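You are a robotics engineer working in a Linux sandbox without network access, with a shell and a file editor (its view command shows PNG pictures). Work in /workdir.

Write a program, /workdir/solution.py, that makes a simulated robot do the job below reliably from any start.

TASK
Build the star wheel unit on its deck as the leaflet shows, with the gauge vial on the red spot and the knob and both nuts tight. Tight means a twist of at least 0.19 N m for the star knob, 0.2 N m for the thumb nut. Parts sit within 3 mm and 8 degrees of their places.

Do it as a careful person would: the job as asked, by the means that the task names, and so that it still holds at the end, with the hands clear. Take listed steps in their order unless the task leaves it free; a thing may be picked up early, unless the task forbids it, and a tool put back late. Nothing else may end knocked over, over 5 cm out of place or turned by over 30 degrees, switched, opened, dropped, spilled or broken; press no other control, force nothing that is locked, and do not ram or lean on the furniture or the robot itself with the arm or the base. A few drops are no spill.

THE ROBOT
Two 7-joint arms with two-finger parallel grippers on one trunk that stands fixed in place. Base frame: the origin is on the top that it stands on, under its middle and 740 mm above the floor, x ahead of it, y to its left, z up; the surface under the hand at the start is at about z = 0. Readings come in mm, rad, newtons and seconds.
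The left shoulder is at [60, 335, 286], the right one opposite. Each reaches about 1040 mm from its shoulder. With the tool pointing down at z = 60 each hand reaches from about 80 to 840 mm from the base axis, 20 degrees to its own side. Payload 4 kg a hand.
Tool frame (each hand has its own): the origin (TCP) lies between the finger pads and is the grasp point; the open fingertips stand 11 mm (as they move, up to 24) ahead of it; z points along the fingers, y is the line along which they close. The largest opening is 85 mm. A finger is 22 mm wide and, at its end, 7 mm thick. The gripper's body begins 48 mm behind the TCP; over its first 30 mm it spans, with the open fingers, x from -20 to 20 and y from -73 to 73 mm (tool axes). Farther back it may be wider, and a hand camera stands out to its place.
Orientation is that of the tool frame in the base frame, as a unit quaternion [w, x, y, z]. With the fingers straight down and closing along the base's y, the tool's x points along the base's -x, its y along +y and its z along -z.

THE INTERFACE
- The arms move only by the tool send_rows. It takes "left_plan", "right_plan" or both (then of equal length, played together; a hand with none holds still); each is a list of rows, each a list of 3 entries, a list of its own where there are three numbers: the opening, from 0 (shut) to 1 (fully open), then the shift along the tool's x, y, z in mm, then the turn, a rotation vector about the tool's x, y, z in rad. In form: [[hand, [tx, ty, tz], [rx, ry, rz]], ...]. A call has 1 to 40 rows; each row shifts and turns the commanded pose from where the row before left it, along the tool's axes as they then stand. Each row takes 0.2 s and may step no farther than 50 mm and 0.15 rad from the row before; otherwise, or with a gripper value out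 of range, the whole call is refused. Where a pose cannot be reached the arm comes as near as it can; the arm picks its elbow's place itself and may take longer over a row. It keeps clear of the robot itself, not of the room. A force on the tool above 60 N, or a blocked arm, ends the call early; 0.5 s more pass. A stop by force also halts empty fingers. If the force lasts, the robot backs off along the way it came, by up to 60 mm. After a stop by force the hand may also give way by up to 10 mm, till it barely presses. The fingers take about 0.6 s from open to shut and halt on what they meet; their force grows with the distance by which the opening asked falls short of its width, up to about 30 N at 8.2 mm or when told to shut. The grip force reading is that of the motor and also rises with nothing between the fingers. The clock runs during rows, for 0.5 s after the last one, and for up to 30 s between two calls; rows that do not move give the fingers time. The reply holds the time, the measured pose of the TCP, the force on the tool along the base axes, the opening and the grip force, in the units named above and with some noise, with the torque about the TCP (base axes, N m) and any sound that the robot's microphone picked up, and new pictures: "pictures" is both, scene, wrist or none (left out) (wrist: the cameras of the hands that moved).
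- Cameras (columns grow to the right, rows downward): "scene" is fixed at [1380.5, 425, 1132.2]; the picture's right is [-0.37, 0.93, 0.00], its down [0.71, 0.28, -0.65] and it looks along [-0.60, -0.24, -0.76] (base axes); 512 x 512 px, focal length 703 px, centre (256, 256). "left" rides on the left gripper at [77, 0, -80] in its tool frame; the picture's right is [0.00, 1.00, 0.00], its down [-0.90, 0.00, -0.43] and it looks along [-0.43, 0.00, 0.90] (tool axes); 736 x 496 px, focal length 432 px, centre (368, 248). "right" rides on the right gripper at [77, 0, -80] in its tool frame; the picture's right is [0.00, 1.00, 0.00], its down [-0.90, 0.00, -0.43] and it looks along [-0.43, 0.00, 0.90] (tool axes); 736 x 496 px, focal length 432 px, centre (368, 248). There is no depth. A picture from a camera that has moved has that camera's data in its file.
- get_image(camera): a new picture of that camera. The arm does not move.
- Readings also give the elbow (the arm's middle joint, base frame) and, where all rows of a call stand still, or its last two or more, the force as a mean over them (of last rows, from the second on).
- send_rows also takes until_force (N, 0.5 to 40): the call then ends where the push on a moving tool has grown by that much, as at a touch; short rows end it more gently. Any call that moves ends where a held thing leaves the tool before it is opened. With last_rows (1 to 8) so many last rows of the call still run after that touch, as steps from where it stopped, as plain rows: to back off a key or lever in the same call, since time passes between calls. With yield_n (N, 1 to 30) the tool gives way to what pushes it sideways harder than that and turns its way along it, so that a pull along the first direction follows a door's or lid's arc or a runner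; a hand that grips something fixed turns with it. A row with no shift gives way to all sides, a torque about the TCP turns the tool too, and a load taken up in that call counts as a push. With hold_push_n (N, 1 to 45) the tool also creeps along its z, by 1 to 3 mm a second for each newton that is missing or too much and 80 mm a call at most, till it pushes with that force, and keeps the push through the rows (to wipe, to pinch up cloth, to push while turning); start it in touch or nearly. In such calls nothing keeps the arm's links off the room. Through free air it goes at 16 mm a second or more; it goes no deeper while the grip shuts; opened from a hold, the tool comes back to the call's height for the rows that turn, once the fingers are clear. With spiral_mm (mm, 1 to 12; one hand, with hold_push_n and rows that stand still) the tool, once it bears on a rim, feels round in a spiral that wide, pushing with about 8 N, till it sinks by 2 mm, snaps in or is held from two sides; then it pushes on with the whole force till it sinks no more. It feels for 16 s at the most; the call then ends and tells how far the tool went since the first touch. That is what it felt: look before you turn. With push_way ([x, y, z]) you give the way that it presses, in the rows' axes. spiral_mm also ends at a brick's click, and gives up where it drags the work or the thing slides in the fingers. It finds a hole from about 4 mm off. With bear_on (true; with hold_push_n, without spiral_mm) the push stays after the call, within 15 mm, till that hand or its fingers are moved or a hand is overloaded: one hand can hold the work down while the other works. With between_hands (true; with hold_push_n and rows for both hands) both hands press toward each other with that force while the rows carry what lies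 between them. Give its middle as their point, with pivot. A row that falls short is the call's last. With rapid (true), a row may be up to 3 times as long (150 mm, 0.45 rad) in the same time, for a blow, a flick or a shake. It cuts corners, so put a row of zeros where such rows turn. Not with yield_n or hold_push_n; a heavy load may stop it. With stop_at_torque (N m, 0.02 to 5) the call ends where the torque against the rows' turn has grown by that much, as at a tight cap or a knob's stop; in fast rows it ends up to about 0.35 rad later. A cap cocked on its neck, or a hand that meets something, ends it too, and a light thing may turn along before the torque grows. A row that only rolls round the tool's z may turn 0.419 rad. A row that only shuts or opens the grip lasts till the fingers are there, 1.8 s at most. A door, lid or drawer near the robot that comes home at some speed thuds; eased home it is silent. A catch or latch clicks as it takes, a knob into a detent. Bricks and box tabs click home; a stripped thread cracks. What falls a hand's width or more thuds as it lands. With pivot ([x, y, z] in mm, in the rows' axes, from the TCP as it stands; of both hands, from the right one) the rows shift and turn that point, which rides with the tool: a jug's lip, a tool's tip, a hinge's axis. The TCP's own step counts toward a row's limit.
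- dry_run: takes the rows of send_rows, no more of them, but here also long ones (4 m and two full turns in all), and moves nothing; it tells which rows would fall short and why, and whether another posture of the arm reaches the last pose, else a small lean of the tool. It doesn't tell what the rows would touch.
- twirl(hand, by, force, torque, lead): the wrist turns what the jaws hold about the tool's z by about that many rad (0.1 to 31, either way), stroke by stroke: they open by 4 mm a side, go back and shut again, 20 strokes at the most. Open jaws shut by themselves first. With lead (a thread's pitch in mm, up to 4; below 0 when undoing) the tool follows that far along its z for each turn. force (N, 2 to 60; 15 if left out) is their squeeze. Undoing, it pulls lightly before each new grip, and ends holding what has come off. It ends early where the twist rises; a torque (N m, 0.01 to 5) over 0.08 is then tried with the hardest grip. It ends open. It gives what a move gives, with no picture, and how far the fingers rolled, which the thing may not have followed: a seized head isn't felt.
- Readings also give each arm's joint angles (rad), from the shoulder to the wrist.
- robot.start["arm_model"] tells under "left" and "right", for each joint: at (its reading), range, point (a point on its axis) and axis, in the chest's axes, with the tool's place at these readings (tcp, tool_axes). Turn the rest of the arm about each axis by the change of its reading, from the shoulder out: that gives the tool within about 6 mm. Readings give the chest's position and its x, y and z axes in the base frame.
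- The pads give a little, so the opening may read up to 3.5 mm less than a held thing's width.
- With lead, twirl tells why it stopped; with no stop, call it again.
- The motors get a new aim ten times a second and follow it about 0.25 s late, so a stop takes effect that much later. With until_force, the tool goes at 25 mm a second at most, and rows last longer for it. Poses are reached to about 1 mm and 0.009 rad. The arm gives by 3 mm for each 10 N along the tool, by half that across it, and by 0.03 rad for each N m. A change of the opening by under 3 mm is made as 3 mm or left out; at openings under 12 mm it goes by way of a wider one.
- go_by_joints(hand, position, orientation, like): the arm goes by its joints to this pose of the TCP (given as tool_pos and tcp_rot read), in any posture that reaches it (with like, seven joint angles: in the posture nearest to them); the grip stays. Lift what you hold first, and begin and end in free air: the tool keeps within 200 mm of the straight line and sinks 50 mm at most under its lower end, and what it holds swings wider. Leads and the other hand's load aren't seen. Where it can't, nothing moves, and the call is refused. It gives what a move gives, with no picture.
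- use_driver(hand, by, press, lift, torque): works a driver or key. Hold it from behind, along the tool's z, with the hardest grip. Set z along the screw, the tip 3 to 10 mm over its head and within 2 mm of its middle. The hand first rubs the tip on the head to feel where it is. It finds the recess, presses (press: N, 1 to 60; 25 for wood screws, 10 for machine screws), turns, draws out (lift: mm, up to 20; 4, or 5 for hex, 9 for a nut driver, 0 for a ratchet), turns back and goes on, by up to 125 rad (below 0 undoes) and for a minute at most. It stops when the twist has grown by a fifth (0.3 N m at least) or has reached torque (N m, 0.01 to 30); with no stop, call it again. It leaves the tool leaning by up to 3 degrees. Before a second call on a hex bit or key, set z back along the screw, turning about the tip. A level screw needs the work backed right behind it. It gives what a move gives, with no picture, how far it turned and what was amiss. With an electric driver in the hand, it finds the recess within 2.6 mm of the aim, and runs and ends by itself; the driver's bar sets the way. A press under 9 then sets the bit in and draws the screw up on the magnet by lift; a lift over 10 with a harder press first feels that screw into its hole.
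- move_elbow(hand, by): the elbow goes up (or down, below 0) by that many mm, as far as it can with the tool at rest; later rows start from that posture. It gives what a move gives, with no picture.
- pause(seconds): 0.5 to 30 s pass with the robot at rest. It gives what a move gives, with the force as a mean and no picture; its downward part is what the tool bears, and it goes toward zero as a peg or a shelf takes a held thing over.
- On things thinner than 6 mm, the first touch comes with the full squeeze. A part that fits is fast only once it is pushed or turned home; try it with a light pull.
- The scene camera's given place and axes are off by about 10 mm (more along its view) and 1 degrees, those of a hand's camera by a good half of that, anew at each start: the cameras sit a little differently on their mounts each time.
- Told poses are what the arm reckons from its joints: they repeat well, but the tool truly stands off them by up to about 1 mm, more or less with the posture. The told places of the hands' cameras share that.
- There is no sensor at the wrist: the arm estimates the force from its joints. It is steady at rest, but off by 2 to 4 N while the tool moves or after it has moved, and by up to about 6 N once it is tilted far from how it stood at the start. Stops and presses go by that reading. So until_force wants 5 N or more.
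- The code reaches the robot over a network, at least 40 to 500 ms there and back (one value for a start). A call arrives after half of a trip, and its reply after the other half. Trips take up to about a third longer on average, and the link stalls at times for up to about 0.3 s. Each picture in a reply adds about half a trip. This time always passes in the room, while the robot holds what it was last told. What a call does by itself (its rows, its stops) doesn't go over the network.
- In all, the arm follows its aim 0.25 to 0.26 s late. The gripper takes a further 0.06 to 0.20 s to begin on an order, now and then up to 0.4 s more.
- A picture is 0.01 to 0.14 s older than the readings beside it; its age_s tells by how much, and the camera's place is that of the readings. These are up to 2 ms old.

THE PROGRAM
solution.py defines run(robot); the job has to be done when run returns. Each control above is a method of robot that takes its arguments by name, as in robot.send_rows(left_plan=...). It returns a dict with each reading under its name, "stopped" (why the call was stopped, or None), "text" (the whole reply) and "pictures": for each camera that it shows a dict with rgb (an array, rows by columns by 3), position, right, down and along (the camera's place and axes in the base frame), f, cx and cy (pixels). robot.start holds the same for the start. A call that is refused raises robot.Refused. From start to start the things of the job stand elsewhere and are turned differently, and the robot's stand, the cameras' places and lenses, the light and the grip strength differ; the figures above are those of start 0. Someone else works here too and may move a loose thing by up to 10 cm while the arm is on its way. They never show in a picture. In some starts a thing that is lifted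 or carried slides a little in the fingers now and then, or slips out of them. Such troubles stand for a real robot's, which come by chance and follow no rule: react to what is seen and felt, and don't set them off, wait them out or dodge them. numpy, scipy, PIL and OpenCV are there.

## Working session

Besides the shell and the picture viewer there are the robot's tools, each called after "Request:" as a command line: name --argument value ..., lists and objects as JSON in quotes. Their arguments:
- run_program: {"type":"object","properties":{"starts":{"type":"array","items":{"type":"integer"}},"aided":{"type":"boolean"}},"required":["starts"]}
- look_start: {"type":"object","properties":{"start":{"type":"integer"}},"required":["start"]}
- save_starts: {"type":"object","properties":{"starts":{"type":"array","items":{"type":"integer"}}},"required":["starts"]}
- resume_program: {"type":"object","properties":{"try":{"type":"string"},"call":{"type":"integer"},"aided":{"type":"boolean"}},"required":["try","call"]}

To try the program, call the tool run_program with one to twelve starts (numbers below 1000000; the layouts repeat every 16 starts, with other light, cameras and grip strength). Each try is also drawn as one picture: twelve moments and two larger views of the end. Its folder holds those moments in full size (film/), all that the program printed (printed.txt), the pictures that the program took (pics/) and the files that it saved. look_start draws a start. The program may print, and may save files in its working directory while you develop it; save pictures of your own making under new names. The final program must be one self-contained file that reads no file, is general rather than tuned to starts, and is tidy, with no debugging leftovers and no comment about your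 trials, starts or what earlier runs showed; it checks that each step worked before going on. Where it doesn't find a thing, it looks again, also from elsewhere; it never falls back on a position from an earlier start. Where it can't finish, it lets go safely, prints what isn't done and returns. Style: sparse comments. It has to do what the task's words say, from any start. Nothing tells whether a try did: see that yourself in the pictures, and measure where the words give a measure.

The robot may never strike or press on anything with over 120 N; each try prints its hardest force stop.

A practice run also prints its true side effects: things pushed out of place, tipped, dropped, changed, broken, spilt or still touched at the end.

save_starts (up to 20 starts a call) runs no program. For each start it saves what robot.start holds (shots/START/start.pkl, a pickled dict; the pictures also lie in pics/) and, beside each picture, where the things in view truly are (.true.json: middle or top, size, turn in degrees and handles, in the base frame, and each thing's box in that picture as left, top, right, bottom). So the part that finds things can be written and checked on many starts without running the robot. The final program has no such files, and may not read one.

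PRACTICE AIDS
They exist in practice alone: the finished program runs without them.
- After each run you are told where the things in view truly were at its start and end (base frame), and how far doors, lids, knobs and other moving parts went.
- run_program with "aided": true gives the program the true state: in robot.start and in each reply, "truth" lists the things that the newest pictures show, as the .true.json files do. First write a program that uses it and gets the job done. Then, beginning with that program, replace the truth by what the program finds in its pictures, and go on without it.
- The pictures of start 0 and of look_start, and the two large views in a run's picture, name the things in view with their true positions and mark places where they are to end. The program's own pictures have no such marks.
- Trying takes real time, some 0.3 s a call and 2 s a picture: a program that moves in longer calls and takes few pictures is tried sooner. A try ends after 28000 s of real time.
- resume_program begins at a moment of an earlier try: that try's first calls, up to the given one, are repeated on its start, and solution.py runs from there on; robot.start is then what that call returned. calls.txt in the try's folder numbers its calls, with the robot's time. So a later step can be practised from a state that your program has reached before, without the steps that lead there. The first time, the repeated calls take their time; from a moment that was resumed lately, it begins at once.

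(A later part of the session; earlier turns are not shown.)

```bash
cd /workdir && wc -l src/* && cat dev/build.sh && cat src/a_base.py src/b_view.py
```

```text
  284 src/a_base.py
  261 src/b_view.py
  294 src/c_parts.py
  505 src/d_arm.py
  506 src/e_job.py
 1850 total
#!/bin/bash
cd /workdir; cat src/[a-z]_*.py "$@" > solution.py
"""Builds the star wheel unit on its deck, in the order of the leaflet.

Lengths are in mm and angles in rad. Poses are 4 x 4 matrices in the base frame.
"""
from contextlib import suppress
from dataclasses import dataclass, replace
from itertools import permutations

import cv2
import numpy as np
from scipy.optimize import least_squares
from scipy.spatial.transform import Rotation

PI = np.pi
UP = np.array([0.0, 0.0, 1.0])


class Trouble(Exception):
    """A step that could not be done."""


# ---------------------------------------------------------------- geometry

def wrap(angle, period=2 * PI):
    return (angle + period / 2) % period - period / 2


def rot_z(angle):
    c, s = np.cos(angle), np.sin(angle)
    return np.array([[c, -s, 0], [s, c, 0], [0, 0, 1.0]])


def rot_y(angle):
    c, s = np.cos(angle), np.sin(angle)
    return np.array([[c, 0, s], [0, 1.0, 0], [-s, 0, c]])


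def frame(position=(0, 0, 0), rotation=np.eye(3)):
    pose = np.eye(4)
    pose[:3, :3], pose[:3, 3] = rotation, position
    return pose


def flat(x=0.0, y=0.0, z=0.0, yaw=0.0):
    return frame((x, y, z), rot_z(yaw))


def twist(six):
    return frame(six[:3], Rotation.from_rotvec(six[3:]).as_matrix())


def inverse(pose):
    return frame(-pose[:3, 3] @ pose[:3, :3], pose[:3, :3].T)


def apply(pose, points):
    return np.asarray(points, float) @ pose[:3, :3].T + pose[:3, 3]


def shifted(pose, by):
    return frame(pose[:3, 3] + by, pose[:3, :3])


def yaw_of(pose):
    return np.arctan2(pose[1, 0] - pose[0, 1], pose[0, 0] + pose[1, 1])


def lean_of(pose):
    return np.arccos(np.clip(pose[2, 2], -1, 1))


def apart(a, b):
    return np.hypot(*(a[:2, 3] - b[:2, 3]))


def aim(heading, tilt):
    """Tool axes with the camera toward heading and the fingers leaning that way by tilt."""
    return rot_z(heading) @ rot_y(-tilt) @ np.diag([1.0, -1.0, -1.0])


def heading_and_tilt(pose):
    heading = np.arctan2(pose[0, 1], -pose[1, 1])
    return heading, np.arctan2(pose[:3, 2] @ rot_z(heading)[:, 0], -pose[2, 2])


def polar(radius, angle):
    return np.stack([radius * np.cos(angle), radius * np.sin(angle)], -1)


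# ---------------------------------------------------------------- the parts

def arc(radius, start=0.0, end=2 * PI, count=48, centre=(0, 0), sign=1):
    """A piece of outline, as rows of x, y and the outward normal."""
    angles = start + (np.arange(count) + 0.5) / count * (end - start)
    return np.c_[polar(radius, angles) + centre, polar(sign, angles)]


def segment(a, b, count):
    a, b = np.array(a, float), np.array(b, float)
    normal = (b - a)[::-1] * (1, -1) / np.linalg.norm(b - a)
    return np.c_[a + np.linspace(0.08, 0.92, count)[:, None] * (b - a), np.tile(normal, (count, 1))]


def rectangle(x0, x1, y0, y1, count):
    corners = [(x0, y0), (x1, y0), (x1, y1), (x0, y1)]
    return np.vstack([segment(corners[i - 1], corners[i], count) for i in range(4)])


def star_outline():
    pieces = []
    for a in np.arange(8) * PI / 4:
        pieces += [arc(66, a + 0.27, a + PI / 4 - 0.27, 5),
                   arc(15.65, a + PI - 1.45, a + PI + 1.45, 11, polar(64, a), -1)]
    return np.vstack(pieces)


def guide_outline():
    return np.vstack([arc(120, -0.93, 0.93, 44), arc(79.7, -0.92, 0.92, 32, sign=-1),
                      segment(polar(120, 0.979), polar(80, 0.979), 8),
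                      segment(polar(80, -0.979), polar(120, -0.979), 8)])


def knob_outline():
    angles = np.arange(70) * 2 * PI / 70
    points = polar(20.7 + 1.9 * np.cos(7 * angles), angles)
    normals = (np.roll(points, -1, 0) - np.roll(points, 1, 0))[:, ::-1] * (1, -1)
    return np.c_[points, normals / np.linalg.norm(normals, axis=1, keepdims=True)]


# The deck's frame lies on its top at the shaft, with x toward the red spot.
DECK_TOP = 12.0
SPOT = np.array([64.0, 0.0])
STUDS = polar(104.0, np.radians([44.0, -44.0]))
SHAFT_TOP, STUD_TOP = 88.0, 46.0
DECK_BOX = (-84.4, 134.1, -124.2, 124.2)
DECK_EDGES = rectangle(*DECK_BOX, 30)
SPOT_EDGES = arc(15.25, count=60, centre=SPOT)
LABEL_EDGES = rectangle(-82.1, -65.85, 25.0, 95.05, 10)

# The leaflet's frame lies at the middle of its foot, with x toward the deck.
LEAFLET_HALF, LEAFLET_RUN, LEAFLET_TOP, LEAFLET_DEPTH = 212.0, 154.0, 265.0, 195.0


@dataclass(eq=False)
class Kind:
    name: str
    height: float
    layers: list        # (top outline, bottom, top, how much wider below), the most telling one first
    holes: list         # outlines in the top face
    solids: list        # upright cylinders (x, y, radius, bottom, top)
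    face: np.ndarray    # points on the top of the first layer
    width: float        # between the fingers
    grip_z: float       # height of the fingertips
    grip_x: float = 0
    hue: str = "grey"
    period: float = 0   # turn that repeats the outline; 0 for a round part
    pitch: float = 0    # of its thread
    bore: float = 0     # radius of the hole underneath
    sure: float = 0.7   # score from which a sighting is believed
    leans: tuple = ()   # in which it can come to rest, other than upright

    @property
    def size(self):
        return max(self.width, self.height)


def circle(radius):
    return arc(radius, count=16)[:, :2]


def ring_kind(name, radius, bore, height, grip_z, **more):
    return Kind(name, height, [(arc(radius - 0.2), 0.7, height, 0.1)], [arc(bore + 0.05, count=24, sign=-1)],
                [(0, 0, radius, 0, height)], circle((radius + bore + 1) / 2), 2 * radius, grip_z,
                bore=bore, leans=(PI / 2,), **more)


def wheel_kind(name, hue):
    teeth = [(*polar(55, a), 12.5, 0, 10) for a in (np.arange(8) + 0.5) * PI / 4]
    return Kind(name, 22, [(star_outline(), 0, 10, 0), (arc(21.85), 10, 22, 0.1)],
                [rectangle(-8.3, 8.3, -8.3, 8.3, 6) * (1, 1, -1, -1)],
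                [(0, 0, 49, 0, 10), (0, 0, 22, 10, 22), *teeth], circle(41), 44, 12, hue=hue, period=PI / 4)


COLLAR = ring_kind("bronze collar", 21, 10.75, 10, 1.8, hue="yellow")
SPACER = ring_kind("black spacer", 19, 10.75, 14, 2.5, sure=0.6)
DISC = ring_kind("clamp disc", 21, 5.25, 10, 1.8)
SLEEVE = ring_kind("steel sleeve", 10, 5.25, 22, 6, sure=0.8)
WHITE = wheel_kind("white star wheel", "grey")
BLUE = wheel_kind("blue star wheel", "blue")
GUIDE = Kind("curved guide", 12, [(guide_outline(), 0, 12, 0)],
             [arc(5.1, count=16, centre=stud, sign=-1) for stud in STUDS],
             [(*polar(100, a), 21, 0, 12) for a in np.linspace(-0.85, 0.85, 13)],
             arc(100, -0.65, 0.65, 16)[:, :2], 40.5, 2, grip_x=99.6, hue="green", period=2 * PI)
NUT = Kind("thumb nut", 26, [(arc(11.35), 14.5, 26, 1.1), (arc(8, count=24), 0.3, 14, 0)], [],
           [(0, 0, 12.3, 14.5, 26), (0, 0, 7.7, 0, 14.5)], circle(6), 24.5, 13, pitch=1.25, bore=4.6,
           leans=(1.26, PI / 2, PI))
KNOB = Kind("star knob", 28, [(knob_outline(), 15, 28, 0.7), (arc(10, count=24), 0.3, 14, 0)], [],
            [(0, 0, 23, 14, 28), (0, 0, 11, 0, 14)], circle(11), 45, 13, period=2 * PI / 7, pitch=1.5, bore=5.6,
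            sure=0.64, leans=(0.95, PI / 2, PI))
VIAL = Kind("red gauge vial", 77, [(arc(9.5, count=56), 65, 77, 0.4), (arc(15), 0.3, 57, 0)], [],
            [(0, 0, 15, 0, 60), (0, 0, 10, 60, 77)], circle(5), 20, 65, hue="red", leans=(PI / 2,))
STOCK = {BLUE: 1, WHITE: 1, GUIDE: 1, VIAL: 1, COLLAR: 1, KNOB: 1, DISC: 1, SPACER: 1, SLEEVE: 2, NUT: 2}


@dataclass(eq=False)
class Part:
    kind: Kind
    pose: np.ndarray
    score: float = 0
    fitted: bool = False
    lost: bool = False
    tight: bool = False

    @property
    def upright(self):
        return lean_of(self.pose) <= 0.6

    @property
    def lying(self):
        return 0.6 < lean_of(self.pose) < 2.6

    @property
    def axis_heading(self):
        return np.arctan2(self.pose[1, 2], self.pose[0, 2])

    @property
    def middle(self):
        return apply(self.pose, (self.kind.grip_x, 0, self.kind.height / 2))

    @property
    def pinch(self):
        """The middle of what the fingers take hold of."""
        return apply(self.pose, (self.kind.grip_x, 0, (self.kind.grip_z + self.kind.height) / 2))

    @property
    def grip_point(self):
        """The point under the pinch, level with the part's lowest point."""
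        return np.r_[self.pinch[:2], self.cylinders()[:, 3].min()]

    def lose(self, near, how):
        """Marks the part to be looked for round that place, and gives the trouble to raise."""
        self.pose = flat(*near[:2]) @ flat(-self.kind.grip_x)
        self.fitted, self.lost = False, True
        return Trouble("the %s %s" % (self.kind.name, how))

    def cylinders(self):
        """Upright cylinders round the part."""
        x, y, radius, bottom, top = np.array(self.kind.solids, float).T
        middles, half = apply(self.pose, np.c_[x, y, (bottom + top) / 2]), (top - bottom) / 2
        slant = np.hypot(*self.pose[:2, 2])
        reach = half * abs(self.pose[2, 2]) + radius * slant
        return np.c_[middles[:, :2], np.hypot(radius, half * slant), middles[:, 2] - reach, middles[:, 2] + reach]


def resting(kind, lean, spin):
    """The pose of a part that rests on the x-y plane with its middle over the origin, leaning toward x."""
    part = Part(kind, frame(rotation=rot_y(lean) @ rot_z(spin)))
    return shifted(part.pose, -np.r_[part.middle[:2], part.grip_point[2]])


# ---------------------------------------------------------------- the hand's shape

def tip_ahead(opening):
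    """How far the fingertips stand ahead of the TCP."""
    return np.sqrt(57.15 ** 2 - (opening / 2 - 5) ** 2) - 32.5


def hand_spheres(opening):
    """Rows of x, y, z and radius in the tool's frame; the first 24 are the pads."""
    tip, half = tip_ahead(opening), opening / 2
    pad = [(x, half + 3.5, tip - back, 3.5) for x in (-7.5, 0, 7.5) for back in (3.5, 13, 24, 35)]
    finger = [(0, half + 6.5, tip - back, 6.5) for back in (18, 27, 36)]
    finger += [(x, half + out, tip - 51, 9) for x in (-7, 7) for out in (3, 14, 26)]
    for k in (0.33, 0.66, 1):
        z = tip - 53 + k * (-29 - tip)
        finger += [(0, half + 26 + k * (36 - half), z, 10)]
        finger += [(x, half + 3 + k * (10 - half), z, 7) for x in (-12, 12)]
    body = [(x, y, -60, 10) for x in (-8, 8) for y in (-12, 0, 12)]
    body += [(0, -22, -84, 22), (0, 22, -84, 22), (0, 0, -128, 42), (0, 0, -170, 42), (0, 0, -215, 45),
             (0, 0, -260, 48), (0, 0, -310, 55), (82, 0, -103, 24), (50, 0, -120, 12), (62, -24, -160, 27),
             (62, 24, -160, 27), (-44, 0, -98, 19), (-44, 0, -115, 19)]
    mirror = (1, -1, 1, 1)
    return np.vstack([pad, np.multiply(pad, mirror), finger, np.multiply(finger, mirror), body])


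# ---------------------------------------------------------------- pictures

def camera_pose(picture):
    u, _, v = np.linalg.svd(np.array([picture["right"], picture["down"], picture["along"]]).T)
    return frame(picture["position"], u @ v)


def sample(image, pixels):
    shape = pixels.shape[:-1]
    grid = pixels.reshape(shape[0], -1, 2).astype(np.float32)
    values = cv2.remap(image, grid, None, cv2.INTER_LINEAR, borderMode=cv2.BORDER_REPLICATE)
    return values.reshape(shape + image.shape[2:])


class View:
    def __init__(self, picture, tool=None, mount=None, opening=85.0):
        self.image = cv2.GaussianBlur(np.asarray(picture["rgb"], np.float32), (0, 0), 0.6)
        self.f = picture["f"]
        self.centre = np.array([picture["cx"], picture["cy"]]) - 0.5
        self.pose = camera_pose(picture) if tool is None else tool @ mount
        self.tool, self.opening = tool, opening
        self.open = np.ones(self.image.shape[:2], np.uint8)
        self.unmask()
        self.grey = np.maximum(np.median(self.image[::4, ::4][self.open[::4, ::4] > 0], 0), 5)

    @property
    def eye(self):
        return self.pose[:3, 3]

    def unmask(self):
        """Marks all as open to view but the border and the fingers."""
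        self.open[:] = 0
        self.fields = {}
        self.open[3:-3, 3:-3] = 1
        if self.tool is not None:
            tip, half = tip_ahead(self.opening), self.opening / 2
            for side in (-1, 1):
                for wide, inner, outer, front, back in ((11, 0, 7, 2, 44), (8, 5, 13, 10, 49), (17, -10, 36, 40, 64)):
                    box = [(x, side * (half + y), tip - z) for x in (-wide, wide)
                           for y in (inner, outer) for z in (front, back)]
                    self.hide(apply(self.tool, box), 4)

    def hide(self, points, border=0):
        ahead = (points - self.eye) @ self.pose[:3, 2]
        points = points + np.clip(25 - ahead, 0, None)[:, None] * self.pose[:3, 2]
        hull = cv2.convexHull(self.project(points).round().astype(np.int32))
        cv2.fillConvexPoly(self.open, hull, 0)
        self.fields = {}
        if border:
            cv2.polylines(self.open, [hull], True, 0, 2 * border)

    def project(self, points, pose=None):
        pose = self.pose if pose is None else pose
        local = (points - pose[:3, 3]) @ pose[:3, :3]
        return local[..., :2] / np.maximum(local[..., 2:], 1) * self.f + self.centre

    def on_plane(self, pixels, z):
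        rays = np.c_[(np.atleast_2d(pixels) - self.centre) / self.f, np.ones(np.size(pixels) // 2)]
        rays = rays @ self.pose[:3, :3].T
        return self.eye + rays * (z - self.eye[2]) / np.minimum(rays[:, 2:], -1e-3)

    def shows(self, pixels):
        rows, columns = self.open.shape
        return self.open[np.clip(pixels[..., 1], 0, rows - 1).round().astype(int),
                         np.clip(pixels[..., 0], 0, columns - 1).round().astype(int)] > 0

    def shrink_for(self, point, size):
        """How many times to shrink the picture for pixels of about that size at point."""
        return max(1, round(size * self.f / np.linalg.norm(point - self.eye)))

    def directions(self, shrink):
        if shrink not in self.fields:
            image, valid = (cv2.resize(layer, None, fx=1 / shrink, fy=1 / shrink, interpolation=cv2.INTER_AREA)
                            for layer in (self.image, self.open))
            self.fields[shrink] = direction_field(image, valid)
        return self.fields[shrink]

    def plan(self, pose, half, step):
        """The picture as laid onto the x-y plane of pose, and where it is valid."""
        count = int(half / step)
        to_camera = inverse(self.pose) @ pose @ flat(-count * step, -count * step)
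        lens = np.array([[self.f, 0, self.centre[0]], [0, self.f, self.centre[1]], [0, 0, 1]])
        warp = lens @ (to_camera[:3, [0, 1, 3]] * (step, step, 1))
        size, flags = (2 * count + 1,) * 2, cv2.WARP_INVERSE_MAP
        image = self.image
        shrink = step * self.f / max(np.linalg.norm(pose[:3, 3] - self.eye), 50)
        if shrink > 1.4:
            image = cv2.GaussianBlur(image, (0, 0), 0.4 * shrink)
        image = cv2.warpPerspective(image, warp, size, flags=flags | cv2.INTER_LINEAR, borderMode=cv2.BORDER_REPLICATE)
        valid = cv2.warpPerspective(self.open, warp, size, flags=flags | cv2.INTER_NEAREST)
        index = np.arange(size[0])
        valid[warp[2, 0] * index + warp[2, 1] * index[:, None] + warp[2, 2] < 20] = 0
        return image, valid


def direction_field(image, valid):
    """The edges' directions as doubled angles, of length near 1 at any clear edge."""
    image = cv2.GaussianBlur(np.sqrt(image + 10), (0, 0), 0.6)
    gx, gy = cv2.Sobel(image, -1, 1, 0), cv2.Sobel(image, -1, 0, 1)
    total = np.ones((1, 3), np.float32)
    xx, yy, xy = (cv2.transform(a * b, total) for a, b in ((gx, gx), (gy, gy), (gx, gy)))
    grain = np.median((xx + yy)[valid > 0]) if valid.any() else 1.0
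    scale = valid / (xx + yy + np.clip(4 * grain, 0.4, 3.0))
    return ((xx - yy) * scale).astype(np.float32), (2 * xy * scale).astype(np.float32)


def match_outline(directions, outline, step, yaws):
    """For each place in a plan, the best agreement with the outline and the yaw that gives it."""
    best = np.full(directions[0].shape, -1, np.float32)
    best_yaw = np.zeros_like(best)
    half = int(np.hypot(*outline[:, :2].T).max() / step) + 2
    for yaw in yaws:
        turn = rot_z(yaw)[:2, :2]
        cells = (outline[:, :2] @ turn.T / step).round().astype(int) + half
        angles = 2 * (np.arctan2(outline[:, 3], outline[:, 2]) + yaw)
        score = 0
        for part, weights in zip(directions, (np.cos(angles), np.sin(angles))):
            kernel = np.zeros((2 * half + 1,) * 2, np.float32)
            np.add.at(kernel, (cells[:, 1], cells[:, 0]), weights / len(outline))
            score = score + cv2.filter2D(part, -1, kernel, borderType=cv2.BORDER_CONSTANT)
        best_yaw[score > best] = yaw
        best = np.maximum(best, score)
    return best, best_yaw


def best_matches(view, plane, half, step, outline, yaws, count=1, least=0.0, spacing=8):
    """Poses in the plane where the picture shows the outline, the best first, with their scores."""
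    margin = np.hypot(*outline[:, :2].T).max()
    image, valid = view.plan(plane, half + margin, step)
    if not valid.any():
        return []
    left, top, columns, rows = cv2.boundingRect(valid)
    shown = np.s_[top:top + rows, left:left + columns]
    score, yaw = np.zeros((2, *valid.shape), np.float32)
    score[shown], yaw[shown] = match_outline(direction_field(image[shown], valid[shown]), outline, step, yaws)
    middle, inner = len(score) // 2, int(half / step)
    window = (slice(middle - inner, middle + inner + 1),) * 2
    score, yaw = score[window].copy(), yaw[window]
    found = []
    while len(found) < count and score.max() > least:
        row, column = np.unravel_index(score.argmax(), score.shape)
        place = flat((column - inner) * step, (row - inner) * step, 0, float(yaw[row, column]))
        found.append((plane @ place, float(score.max())))
        cv2.circle(score, (int(column), int(row)), int(spacing / step), -1, -1)
    return found


def level_edges(outline, z):
    """Rows of a point and the edge's direction there."""
    zero = np.zeros(len(outline))
    return np.c_[outline[:, :2], zero + z, -outline[:, 3], outline[:, 2], zero]


def find_edges(view, pose, edges, reach):
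    """Where the picture has an edge across each model edge: pixels, normals and weights."""
    points = apply(pose, edges[:, :3])
    pixels = view.project(points)
    along = view.project(points + edges[:, 3:] @ pose[:3, :3].T * 0.1) - pixels
    along /= np.linalg.norm(along, axis=1, keepdims=True) + 1e-9
    across = along[:, ::-1] * (1, -1)
    steps = np.arange(-reach - 1.5, reach + 1.51, 0.25)
    line = pixels[:, None] + steps[:, None] * across[:, None]
    profile = np.sqrt(sum(sample(view.image, line + k * along[:, None]) for k in (-1, 0, 1)) / 3 + 10)
    slope = np.linalg.norm(profile[:, 6:] - profile[:, :-6], axis=2)
    steps = steps[3:-3]
    peaks = (slope >= np.roll(slope, 1, 1)) & (slope >= np.roll(slope, -1, 1)) & (np.abs(steps) <= reach)
    rated = slope * peaks * (1 - 0.5 * (steps / reach) ** 2)
    index = rated.argmax(1)
    strength = (slope * peaks)[np.arange(len(edges)), index]
    near = np.clip(slope - 0.7 * strength[:, None], 0, None) * (np.abs(steps - steps[index, None]) < 0.8)
    found = pixels + across * ((near * steps).sum(1) / (near.sum(1) + 1e-9))[:, None]
    seen = view.shows(pixels) & view.shows(found)
    return found, across, seen * np.clip((strength - 0.15) / 0.5, 0, 1), seen


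def blobs(mask, least_area):
    count, labels, stats, centres = cv2.connectedComponentsWithStats(mask.astype(np.uint8))
    return [(centres[i], stats[i, cv2.CC_STAT_AREA]) for i in range(1, count) if stats[i, cv2.CC_STAT_AREA] >= least_area]


def redness(colours):
    return (colours[..., 0] - colours[..., 1:].max(-1)) / (colours.max(-1) + 0.2)


# ---------------------------------------------------------------- deck, leaflet and cameras

def find_deck(view, near=None):
    """The deck's pose from its red spot and its outline, with a score."""
    best = None, 0.0
    outline = DECK_EDGES - (*SPOT, 0, 0)
    for pixel, area in blobs((redness(view.image / view.grey) > 0.18) & (view.open > 0), 40):
        spot = view.on_plane(pixel, DECK_TOP)[0]
        size = area * (np.linalg.norm(spot - view.eye) / view.f) ** 2
        if not 250 < size < 1200 or near is not None and np.linalg.norm(spot - apply(near, (*SPOT, 0))) > 50:
            continue
        yaws = np.arange(0, 2 * PI, 0.02) if near is None else yaw_of(near) + np.arange(-0.06, 0.061, 0.01)
        for pose, score in best_matches(view, flat(*spot), 6, 3.0, outline, yaws):
            if score > best[1]:
                best = flat(*spot, yaw_of(pose)) @ flat(*-SPOT), score
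    return best


def find_leaflet(views, deck):
    """The leaflet's pose from the outline of its bright, leaning face, with a score."""
    across, up = np.linspace(-0.95, 0.95, 24) * LEAFLET_HALF, np.linspace(0.03, 0.97, 14)
    slope = np.array([-LEAFLET_RUN, 0, LEAFLET_TOP])
    rim = np.vstack([np.c_[0 * across, across, 0 * across]] +
                    [up[:, None] * slope + (0, side * LEAFLET_HALF, 0) for side in (-1, 1)])
    inward = np.vstack([np.tile(slope / np.linalg.norm(slope), (24, 1))] +
                       [np.tile((0, -side, 0), (14, 1)) for side in (-1, 1)])
    best = None, 0.0
    for view in views:
        light = cv2.GaussianBlur(np.log(view.image.mean(2) + 10), (0, 0), 1.0)
        places = np.mgrid[-380:-90:4, -300:301:6, 0:1].reshape(3, -1).T
        for yaw in np.arange(-0.15, 0.151, 0.025):
            inner, outer = (view.project(apply(deck, places[:, None] + (rim + k * inward) @ rot_z(yaw).T - DECK_TOP * UP))
                            for k in (5, -5))
            step = np.clip(sample(light, inner) - sample(light, outer), -0.2, 0.35) * view.shows(outer) * view.shows(inner)
            score = step.mean(1) / 0.35
            if score.max() > best[1]:
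                best = deck @ flat(*places[score.argmax(), :2], -DECK_TOP, yaw), score.max()
    return best


def calibrate(told_mount, views, sightings):
    """The camera's true seat on its hand and the deck's pose, from views of the deck."""
    edges = np.vstack([level_edges(DECK_EDGES, -0.95), level_edges(SPOT_EDGES, 0), level_edges(LABEL_EDGES, 0)])
    corners = np.array([(*SPOT, 0), (0, 60, 0), (0, -60, 0)])
    first = sightings[0][1]

    def unpack(x):
        return told_mount @ twist(x[:6] * (1, 1, 1, 0.005, 0.005, 0.005)), first @ flat(*x[6:9], x[9] * 0.005)

    def solve(errors, x):
        def total(x):
            priors = np.r_[x[:6] / 15, (unpack(x)[1][2, 3] - DECK_TOP) / 1.5]
            return np.r_[errors(*unpack(x)), priors]
        return least_squares(total, x, loss="soft_l1", f_scale=0.4).x

    marks = [(view, view.project(apply(pose, corners))) for view, pose in sightings]
    x = solve(lambda mount, deck: np.concatenate([
        ((view.project(apply(deck, corners), view.tool @ mount) - pixels) * ((1,), (0.3,), (0.3,))).ravel()
        for view, pixels in marks]), np.zeros(10))
    for reach in (7, 4, 2.5, 2):
        mount, deck = unpack(x)
        found = []
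        for view in views:
            view.pose = view.tool @ mount
            view.unmask()
            found.append((view, *find_edges(view, deck, edges, reach)))

        def errors(mount, deck):
            points = apply(deck, edges[:, :3])
            return np.concatenate([((view.project(points, view.tool @ mount) - pixels) * across).sum(1) * weight
                                   for view, pixels, across, weight, _ in found])
        x = solve(errors, x)
    clear = np.concatenate([item[3] for item in found]) > 0.5
    agreeing = np.abs(errors(*unpack(x))[clear]) < 0.8
    return *unpack(x), agreeing.sum() / max(sum(item[4].sum() for item in found), 300)
```

```bash
cd /workdir && cat src/c_parts.py
```

```text
# ---------------------------------------------------------------- finding the parts

ON_BENCH = (4, 4, 0.05, 0.0005, 0.0005, 0.08)
ON_SEAT = (0.5, 0.5, 2.5, 0.01, 0.01, 0.03)


def hidden_by(cylinders, points, eye):
    """Whether the upright cylinders stand between each point and the eye."""
    rays = eye - points
    rays /= np.linalg.norm(rays, axis=1, keepdims=True)
    x, y, z = (points[:, None] + rays[:, None] * np.arange(2.0, 110, 3)[:, None]).T[..., None]
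    cx, cy, radius, bottom, top = np.array(cylinders, float).T
    return (((x - cx) ** 2 + (y - cy) ** 2 < radius ** 2) & (z > bottom) & (z < top)).any((0, 2))


def hole_edges(kind):
    return np.vstack([level_edges(hole, kind.height - 0.6) for hole in kind.holes] or [np.zeros((0, 6))])


def visible_edges(kind, pose, eye):
    """The edges of a part that can be seen from eye, in the part's frame."""
    eye = apply(inverse(pose), eye)
    rows = [hole_edges(kind)]
    for outline, bottom, top, flare in kind.layers:
        facing = ((eye[:2] - outline[:, :2]) * outline[:, 2:]).sum(1) > 0
        wide = np.c_[outline[:, :2] + flare * outline[:, 2:], outline[:, 2:]]
        rows += [level_edges(outline[facing | (eye[2] > top)], top),
                 level_edges(wide[facing | (eye[2] < bottom)][::2], bottom)]
        radii = np.hypot(*wide[:, :2].T)
        if np.ptp(radii) < 0.01 and np.hypot(*eye[:2]) > 2 * radii[0]:
            for side in (-1, 1):
                angle = np.arctan2(eye[1], eye[0]) + side * np.arccos(radii[0] / np.hypot(*eye[:2]))
                rows.append([(*polar(radii[0], angle), z, 0, 0, 1) for z in np.arange(bottom + 2, top - 1, 2.5)])
    edges = np.vstack(rows)
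    return edges[~hidden_by(np.array(kind.solids) + (0, 0, -2, 0.8, -0.8), edges[:, :3], eye)]


def edge_agreement(view, poses, edges, shrink=1):
    """For each of many poses, how well the edges follow those of the picture, shrunk so many times."""
    cosine, sine = view.directions(shrink)
    pixels, ahead = (view.project(points @ poses[:, :3, :3].transpose(0, 2, 1) + poses[:, None, :3, 3])
                     for points in (edges[:, :3], edges[:, :3] + 0.1 * edges[:, 3:]))
    angles = 2 * np.arctan2(*(ahead - pixels).T[::-1]).T
    pixels = (pixels + 0.5) / shrink - 0.5
    return -(sample(cosine, pixels) * np.cos(angles) + sample(sine, pixels) * np.sin(angles)).mean(1)


def robust_step(misses, start):
    """The numbers near 0 that bring most of the misses to 0, for misses that are about linear near start."""
    first, unit = misses(start), np.eye(len(start))
    slopes = np.array([(misses(start + 0.01 * step) - first) / 0.01 for step in unit]).T
    first, x = first - slopes @ start, start
    for scale in (1.5, 1.0, 0.7, 0.5, 0.5, 0.5, 0.5, 0.5):
        trusted = slopes.T / (1 + ((first + slopes @ x) / scale) ** 2)
        x = np.linalg.solve(trusted @ slopes + 0.36 * unit, -trusted @ first)
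    return x


def fit_part(views, kind, pose, spread=ON_BENCH, axes=None, reaches=(2.5, 1.5, 1.0), blockers=(), edges=None):
    """Draws the part's edges onto those in the pictures; gives the pose and the share of edges that agree.

    The pose may change by about spread (three shifts, three turns) along axes, which are level unless given.
    """
    axes = frame(pose[:3, 3]) if axes is None else axes
    local, x = inverse(axes) @ pose, np.zeros(6)

    def moved(x):
        return axes @ twist(x * spread) @ local

    def misses(x):
        now = moved(x)
        return np.concatenate([((view.project(apply(now, points)) - pixels) * across).sum(1) / blur
                               for view, points, pixels, across, blur in found])

    for reach in reaches:
        found, weights, count, now = [], [], 0, moved(x)
        for view in views:
            shown = visible_edges(kind, now, view.eye) if edges is None else edges
            if len(blockers) and len(shown):
                shown = shown[~hidden_by(blockers, apply(now, shown[:, :3]), view.eye)]
            if len(shown):
                scale = view.f / np.linalg.norm(apply(now, (kind.grip_x, 0, kind.height)) - view.eye)
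                pixels, across, weight, seen = find_edges(view, now, shown, max(2, reach * scale))
                found.append((view, shown[:, :3], pixels, across, max(1, 0.4 * scale)))
                weights.append(weight)
                count += seen.sum()
        if count < 15:
            return pose, 0.0
        weights = np.concatenate(weights)
        x = robust_step(lambda x: misses(x) * weights, x)
    return moved(x), weights[np.abs(misses(x)) < 0.75].sum() / count


def hue_at(view, kind, pose):
    pixels = view.project(apply(pose, np.c_[kind.face, np.full(len(kind.face), kind.layers[0][2])]))
    pixels = pixels[view.shows(pixels)]
    if len(pixels) < 3:
        return None
    colour = np.median(sample(view.image, pixels[None])[0], 0) / view.grey
    red, green, blue = colour / (colour.max() + 0.15)
    tints = {"red": red - max(green, blue) - 0.1, "green": green - max(red, blue), "blue": blue - max(red, green),
             "yellow": min(red, green) - blue, "grey": 0.11}
    return max(tints, key=tints.get)


def turn_to_holes(views, kind, pose):
    """Settles the turn that the outline of a wheel or of the guide leaves open, by its holes."""
    if kind not in (WHITE, BLUE, GUIDE):
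        return pose
    turns = np.linspace(-0.15, 0.15, 61) if kind is GUIDE else (0, PI / 4)
    poses = np.array([pose @ flat(yaw=turn) for turn in turns])
    return poses[np.argmax(sum(edge_agreement(view, poses, hole_edges(kind), view.shrink_for(pose[:3, 3], 0.7))
                               for view in views))]


def sightings(view, kind, centre, half, count=6):
    """Where within half of centre one picture seems to show an upright part of this kind, with scores."""
    if kind is VIAL:
        found = []
        shifts = np.mgrid[-16:16.1:1.0, -16:16.1:1.0, 0:1].reshape(3, -1).T
        for pixel, _ in blobs((redness(view.image / view.grey) > 0.25) & (view.open > 0), 150):
            guess = flat(*view.on_plane(pixel, centre[2] + 45)[0, :2], centre[2])
            if np.abs(guess[:2, 3] - centre[:2]).max() < half + 16:
                poses = np.array([shifted(guess, shift) for shift in shifts])
                scores = edge_agreement(view, poses, visible_edges(kind, guess, view.eye), view.shrink_for(guess[:3, 3], 0.7))
                found.append((poses[scores.argmax()], scores.max()))
        return found
    outline, _, top, _ = kind.layers[0]
    size = np.hypot(*outline[:, :2].T).max()
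    step = 1.0 if size < 30 else 2.0 if size < 100 else 3.0
    if top == kind.height:
        outline = np.vstack([outline, *kind.holes])
    yaws = np.linspace(0, kind.period, 1 + int(kind.period * min(size, 85) / step / 1.4), endpoint=False)
    found = best_matches(view, flat(*centre[:2], centre[2] + top), half, step, outline - (kind.grip_x, 0, 0, 0), yaws, count, 0.2)
    found = [(pose @ flat(-kind.grip_x, 0, -top), score) for pose, score in found]
    return [(pose, score) for pose, score in found if hue_at(view, kind, pose) == kind.hue]


def in_sight(view, kind, pose):
    """The share of the part's top outline that lies open to view."""
    outline, _, top, _ = kind.layers[0]
    return view.shows(view.project(apply(pose, level_edges(outline, top)[:, :3]))).mean()


def rated(views, kind, pose):
    """An upright part fitted to the pictures, with a score from its outline and its holes that is near 1 at best."""
    pose, _ = fit_part(views, kind, pose, reaches=(2.5,))
    pose, share = fit_part(views, kind, turn_to_holes(views, kind, pose))
    outline, _, top, _ = kind.layers[0]
    agreements = []
    for edges in (level_edges(outline, top), hole_edges(kind)):
        seen = [(view, edges[view.shows(view.project(apply(pose, edges[:, :3])))]) for view in views]
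        seen = [edge_agreement(view, pose[None], shown, view.shrink_for(pose[:3, 3], 0.7))[0]
                for view, shown in seen if len(shown) > 7]
        agreements += [np.mean(seen)] if seen else []
    return Part(kind, pose, (2 * min(agreements, default=0) + share) / 3)


def find_parts(views, kind, centre, half, exposed=0.7, guesses=()):
    """Upright parts of one kind that the pictures agree on, the surest first."""
    seen = sorted((item for view in views for item in sightings(view, kind, centre, half)), key=lambda item: -item[1])
    parts = []
    for pose in [*guesses, *(pose for pose, score in seen[:12] if score > 0.6 * seen[0][1])]:
        point = apply(pose, (kind.grip_x, 0, 0))
        good = [view for view in views if in_sight(view, kind, pose) > exposed]
        if good and not any(np.linalg.norm(point - part.grip_point) < (6 if part.score > 0.6 else 1.5) for part in parts):
            parts.append(rated(good, kind, pose))
    distinct = []
    for part in sorted(parts, key=lambda part: -part.score):
        if all(np.linalg.norm(part.grip_point - other.grip_point) > kind.width - 2 for other in distinct):
            distinct.append(part)
    return distinct


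def busy_places(view, kind, centre, half, count=5):
    """Where near centre the picture has the most edges within the size of a part of this kind."""
    step, raised = 1.5, flat(*centre) @ flat(z=min(kind.width, kind.height) / 2)
    image, valid = view.plan(raised, half, step)
    if not valid.any():
        return []
    edges = np.hypot(*direction_field(image, cv2.erode(valid, np.ones((3, 3))))) ** 2
    near, wide = (cv2.GaussianBlur(edges, (0, 0), k * kind.size / step) for k in (0.3, 0.9))
    busy, places = near - wide, []
    while len(places) < count and busy.max() > 0.03:
        row, column = np.unravel_index(busy.argmax(), busy.shape)
        places.append(centre + (np.array([column, row, len(busy) // 2]) - len(busy) // 2) * step)
        cv2.circle(busy, (int(column), int(row)), int(0.8 * kind.size / step), 0, -1)
    return places


def sketch(kind, pose, eye, rays):
    """A made-up picture of a round part, with its outline, its faces and holes, and shading across its sides."""
    eye, rays = apply(inverse(pose), eye), rays @ pose[:3, :3] + 1e-9
    image, nearest = np.zeros(rays.shape, np.float32), np.inf
    a, b = (rays[..., :2] ** 2).sum(-1), rays[..., :2] @ eye[:2]
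    for i, (_, _, radius, bottom, top) in enumerate(kind.solids):
        root = np.sqrt(np.maximum(b ** 2 - a * (eye[:2] @ eye[:2] - radius ** 2), 0))
        ends = np.sort((np.array([bottom, top]) - eye[2]) / rays[..., 2:])
        enter = np.maximum((-b - root) / a, ends[..., 0])
        hit = enter < np.minimum(np.minimum((root - b) / a, ends[..., 1]), nearest)
        x, y, z = np.moveaxis(eye + rays * enter[..., None], -1, 0)
        side = enter > ends[..., 0]
        face = ~side & ((np.hypot(x, y) > kind.bore) | (z > 1) & (not kind.holes))
        shade = side * (x * eye[1] - y * eye[0]) / np.hypot(*eye[:2]) * 6 / kind.size
        image[hit] = np.dstack([np.full(x.shape, 3 + 2 * i), 4 * face, shade])[hit]
        nearest = np.where(hit, enter, nearest)
    return (image + 10) ** 2


def likeness(view, kind, poses, middle):
    """For each pose, how like its sketch the picture is at the best place near middle, and that place; or None."""
    def directions(image, valid):
        field = np.dstack(direction_field(image, valid))
        return cv2.GaussianBlur(field * np.linalg.norm(field, axis=2, keepdims=True), (0, 0), 2.3)

    step, half, play = kind.size / 44, 35, 18
    ahead = (middle - view.eye) / np.linalg.norm(middle - view.eye)
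    right = np.cross(view.pose[:3, 1], ahead)
    right /= np.linalg.norm(right)
    plane = frame(middle, np.array([right, np.cross(ahead, right), ahead]).T)
    image, valid = view.plan(plane, (half + play + 0.5) * step, step)
    if valid[half:-half, half:-half].mean() < 0.6:
        return None
    seen, cells, rows = directions(image, valid), np.arange(-half, half + 1) * step, []
    rays = apply(plane, np.dstack(np.meshgrid(cells, cells, 0))) - view.eye
    for pose in poses:
        drawn = directions(sketch(kind, pose, view.eye, rays), np.ones(rays.shape[:2], np.uint8))
        _, score, _, cell = cv2.minMaxLoc(cv2.matchTemplate(seen, drawn, cv2.TM_CCORR_NORMED))
        own = Part(kind, pose).middle
        pixel = view.project(own + plane[:3, :2] @ np.subtract(cell, play) * step)
        rows.append((score, *view.on_plane(pixel, own[2])[0, :2]))
    return np.array(rows)


def identify(views, kind, place):
    """A part of this kind near place, upright or tumbled as the pictures suit best, with a score near 1 at best."""
    poses = [flat(*place, yaw) @ resting(kind, lean, 0) for lean in (0, *kind.leans)
             for yaw in (np.arange(36) * PI / 18 if 0 < lean < PI else (0,))]
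    seen = [likeness(view, kind, poses, place + UP * kind.width / 2) for view in views]
    seen = [rows for rows in seen if rows is not None]
    if not seen:
        return Part(kind, poses[0])
    scores, *spots = np.mean(seen, 0).T
    best = scores.argmax()
    return Part(kind, shifted(poses[best], np.r_[np.array(spots)[:, best] - place[:2], 0]), scores[best])


def hide_cylinders(view, cylinders):
    for x, y, radius, bottom, top in cylinders:
        rim = arc(radius + 2.5, count=12, centre=(x, y))
        view.hide(np.vstack([level_edges(rim, z)[:, :3] for z in (bottom, top)]))


class Hold:
    """A part between the fingers, followed by the edges that it showed when it was gripped."""

    def __init__(self, view, part):
        self.part, self.kind = part, part.kind
        aside = apply(inverse(view.tool), part.grip_point)[1]
        pose, _ = fit_part([view], self.kind, shifted(part.pose, -aside * view.tool[:3, 1] * (1, 1, 0)))
        edges = visible_edges(self.kind, pose, view.eye)
        pixels, _, weight, _ = find_edges(view, pose, edges, 2.5)
        points = apply(pose, edges[:, :3])
        depth = (points - view.eye) @ view.pose[:3, 2:3]
        points += ((pixels - view.project(points)) * depth / view.f) @ view.pose[:3, :2].T
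        self.edges = np.c_[apply(inverse(pose), points), edges[:, 3:]][weight > 0.6]
        self.pose = self.first = inverse(view.tool) @ pose
        self.pads = inverse(pose) @ frame(Part(self.kind, pose).pinch, rot_z(heading_and_tilt(view.tool)[0]))

    def update(self, view, blockers=()):
        """Finds how the part lies in the fingers now, and gives the share of its edges that agree."""
        def fitted(pose, spread, reaches):
            spread = (spread, 0.3, spread, 0.005, 0.015 * spread, 0.015 * spread * (self.kind.period > 0))
            return fit_part([view], self.kind, pose, spread, pose @ self.pads, reaches, blockers, self.edges)

        before = view.tool @ self.pose
        pose, share = fitted(before, 0.25, (0.6, 0.6))
        if share < 0.85 and len(self.edges) > 15:
            axes = before @ self.pads
            slides = np.mgrid[-9:9.1:1.0, -13:4.1:1.0, -0.42:0.43:0.03].reshape(3, -1).T
            poses = np.tile(np.eye(4), (len(slides), 1, 1))
            poses[:, [0, 2], 3] = slides[:, :2]
            poses[:, :3, :3] = Rotation.from_rotvec(slides[:, 2:] * (0, 1, 0)).as_matrix()
            poses = axes @ poses @ inverse(self.pads)
            scores = edge_agreement(view, poses, self.edges[::1 + len(self.edges) // 120], 3)
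            scores -= 0.002 * np.linalg.norm(slides * (1, 1, 30), axis=1)
            for start in (before, poses[scores.argmax()]):
                other, other_share = fitted(start, 2.0, (1.5, 1.0, 0.6))
                if other_share > share + 0.08:
                    pose, share = other, other_share
        if share > 0.6:
            self.pose = inverse(view.tool) @ pose
        return share
```

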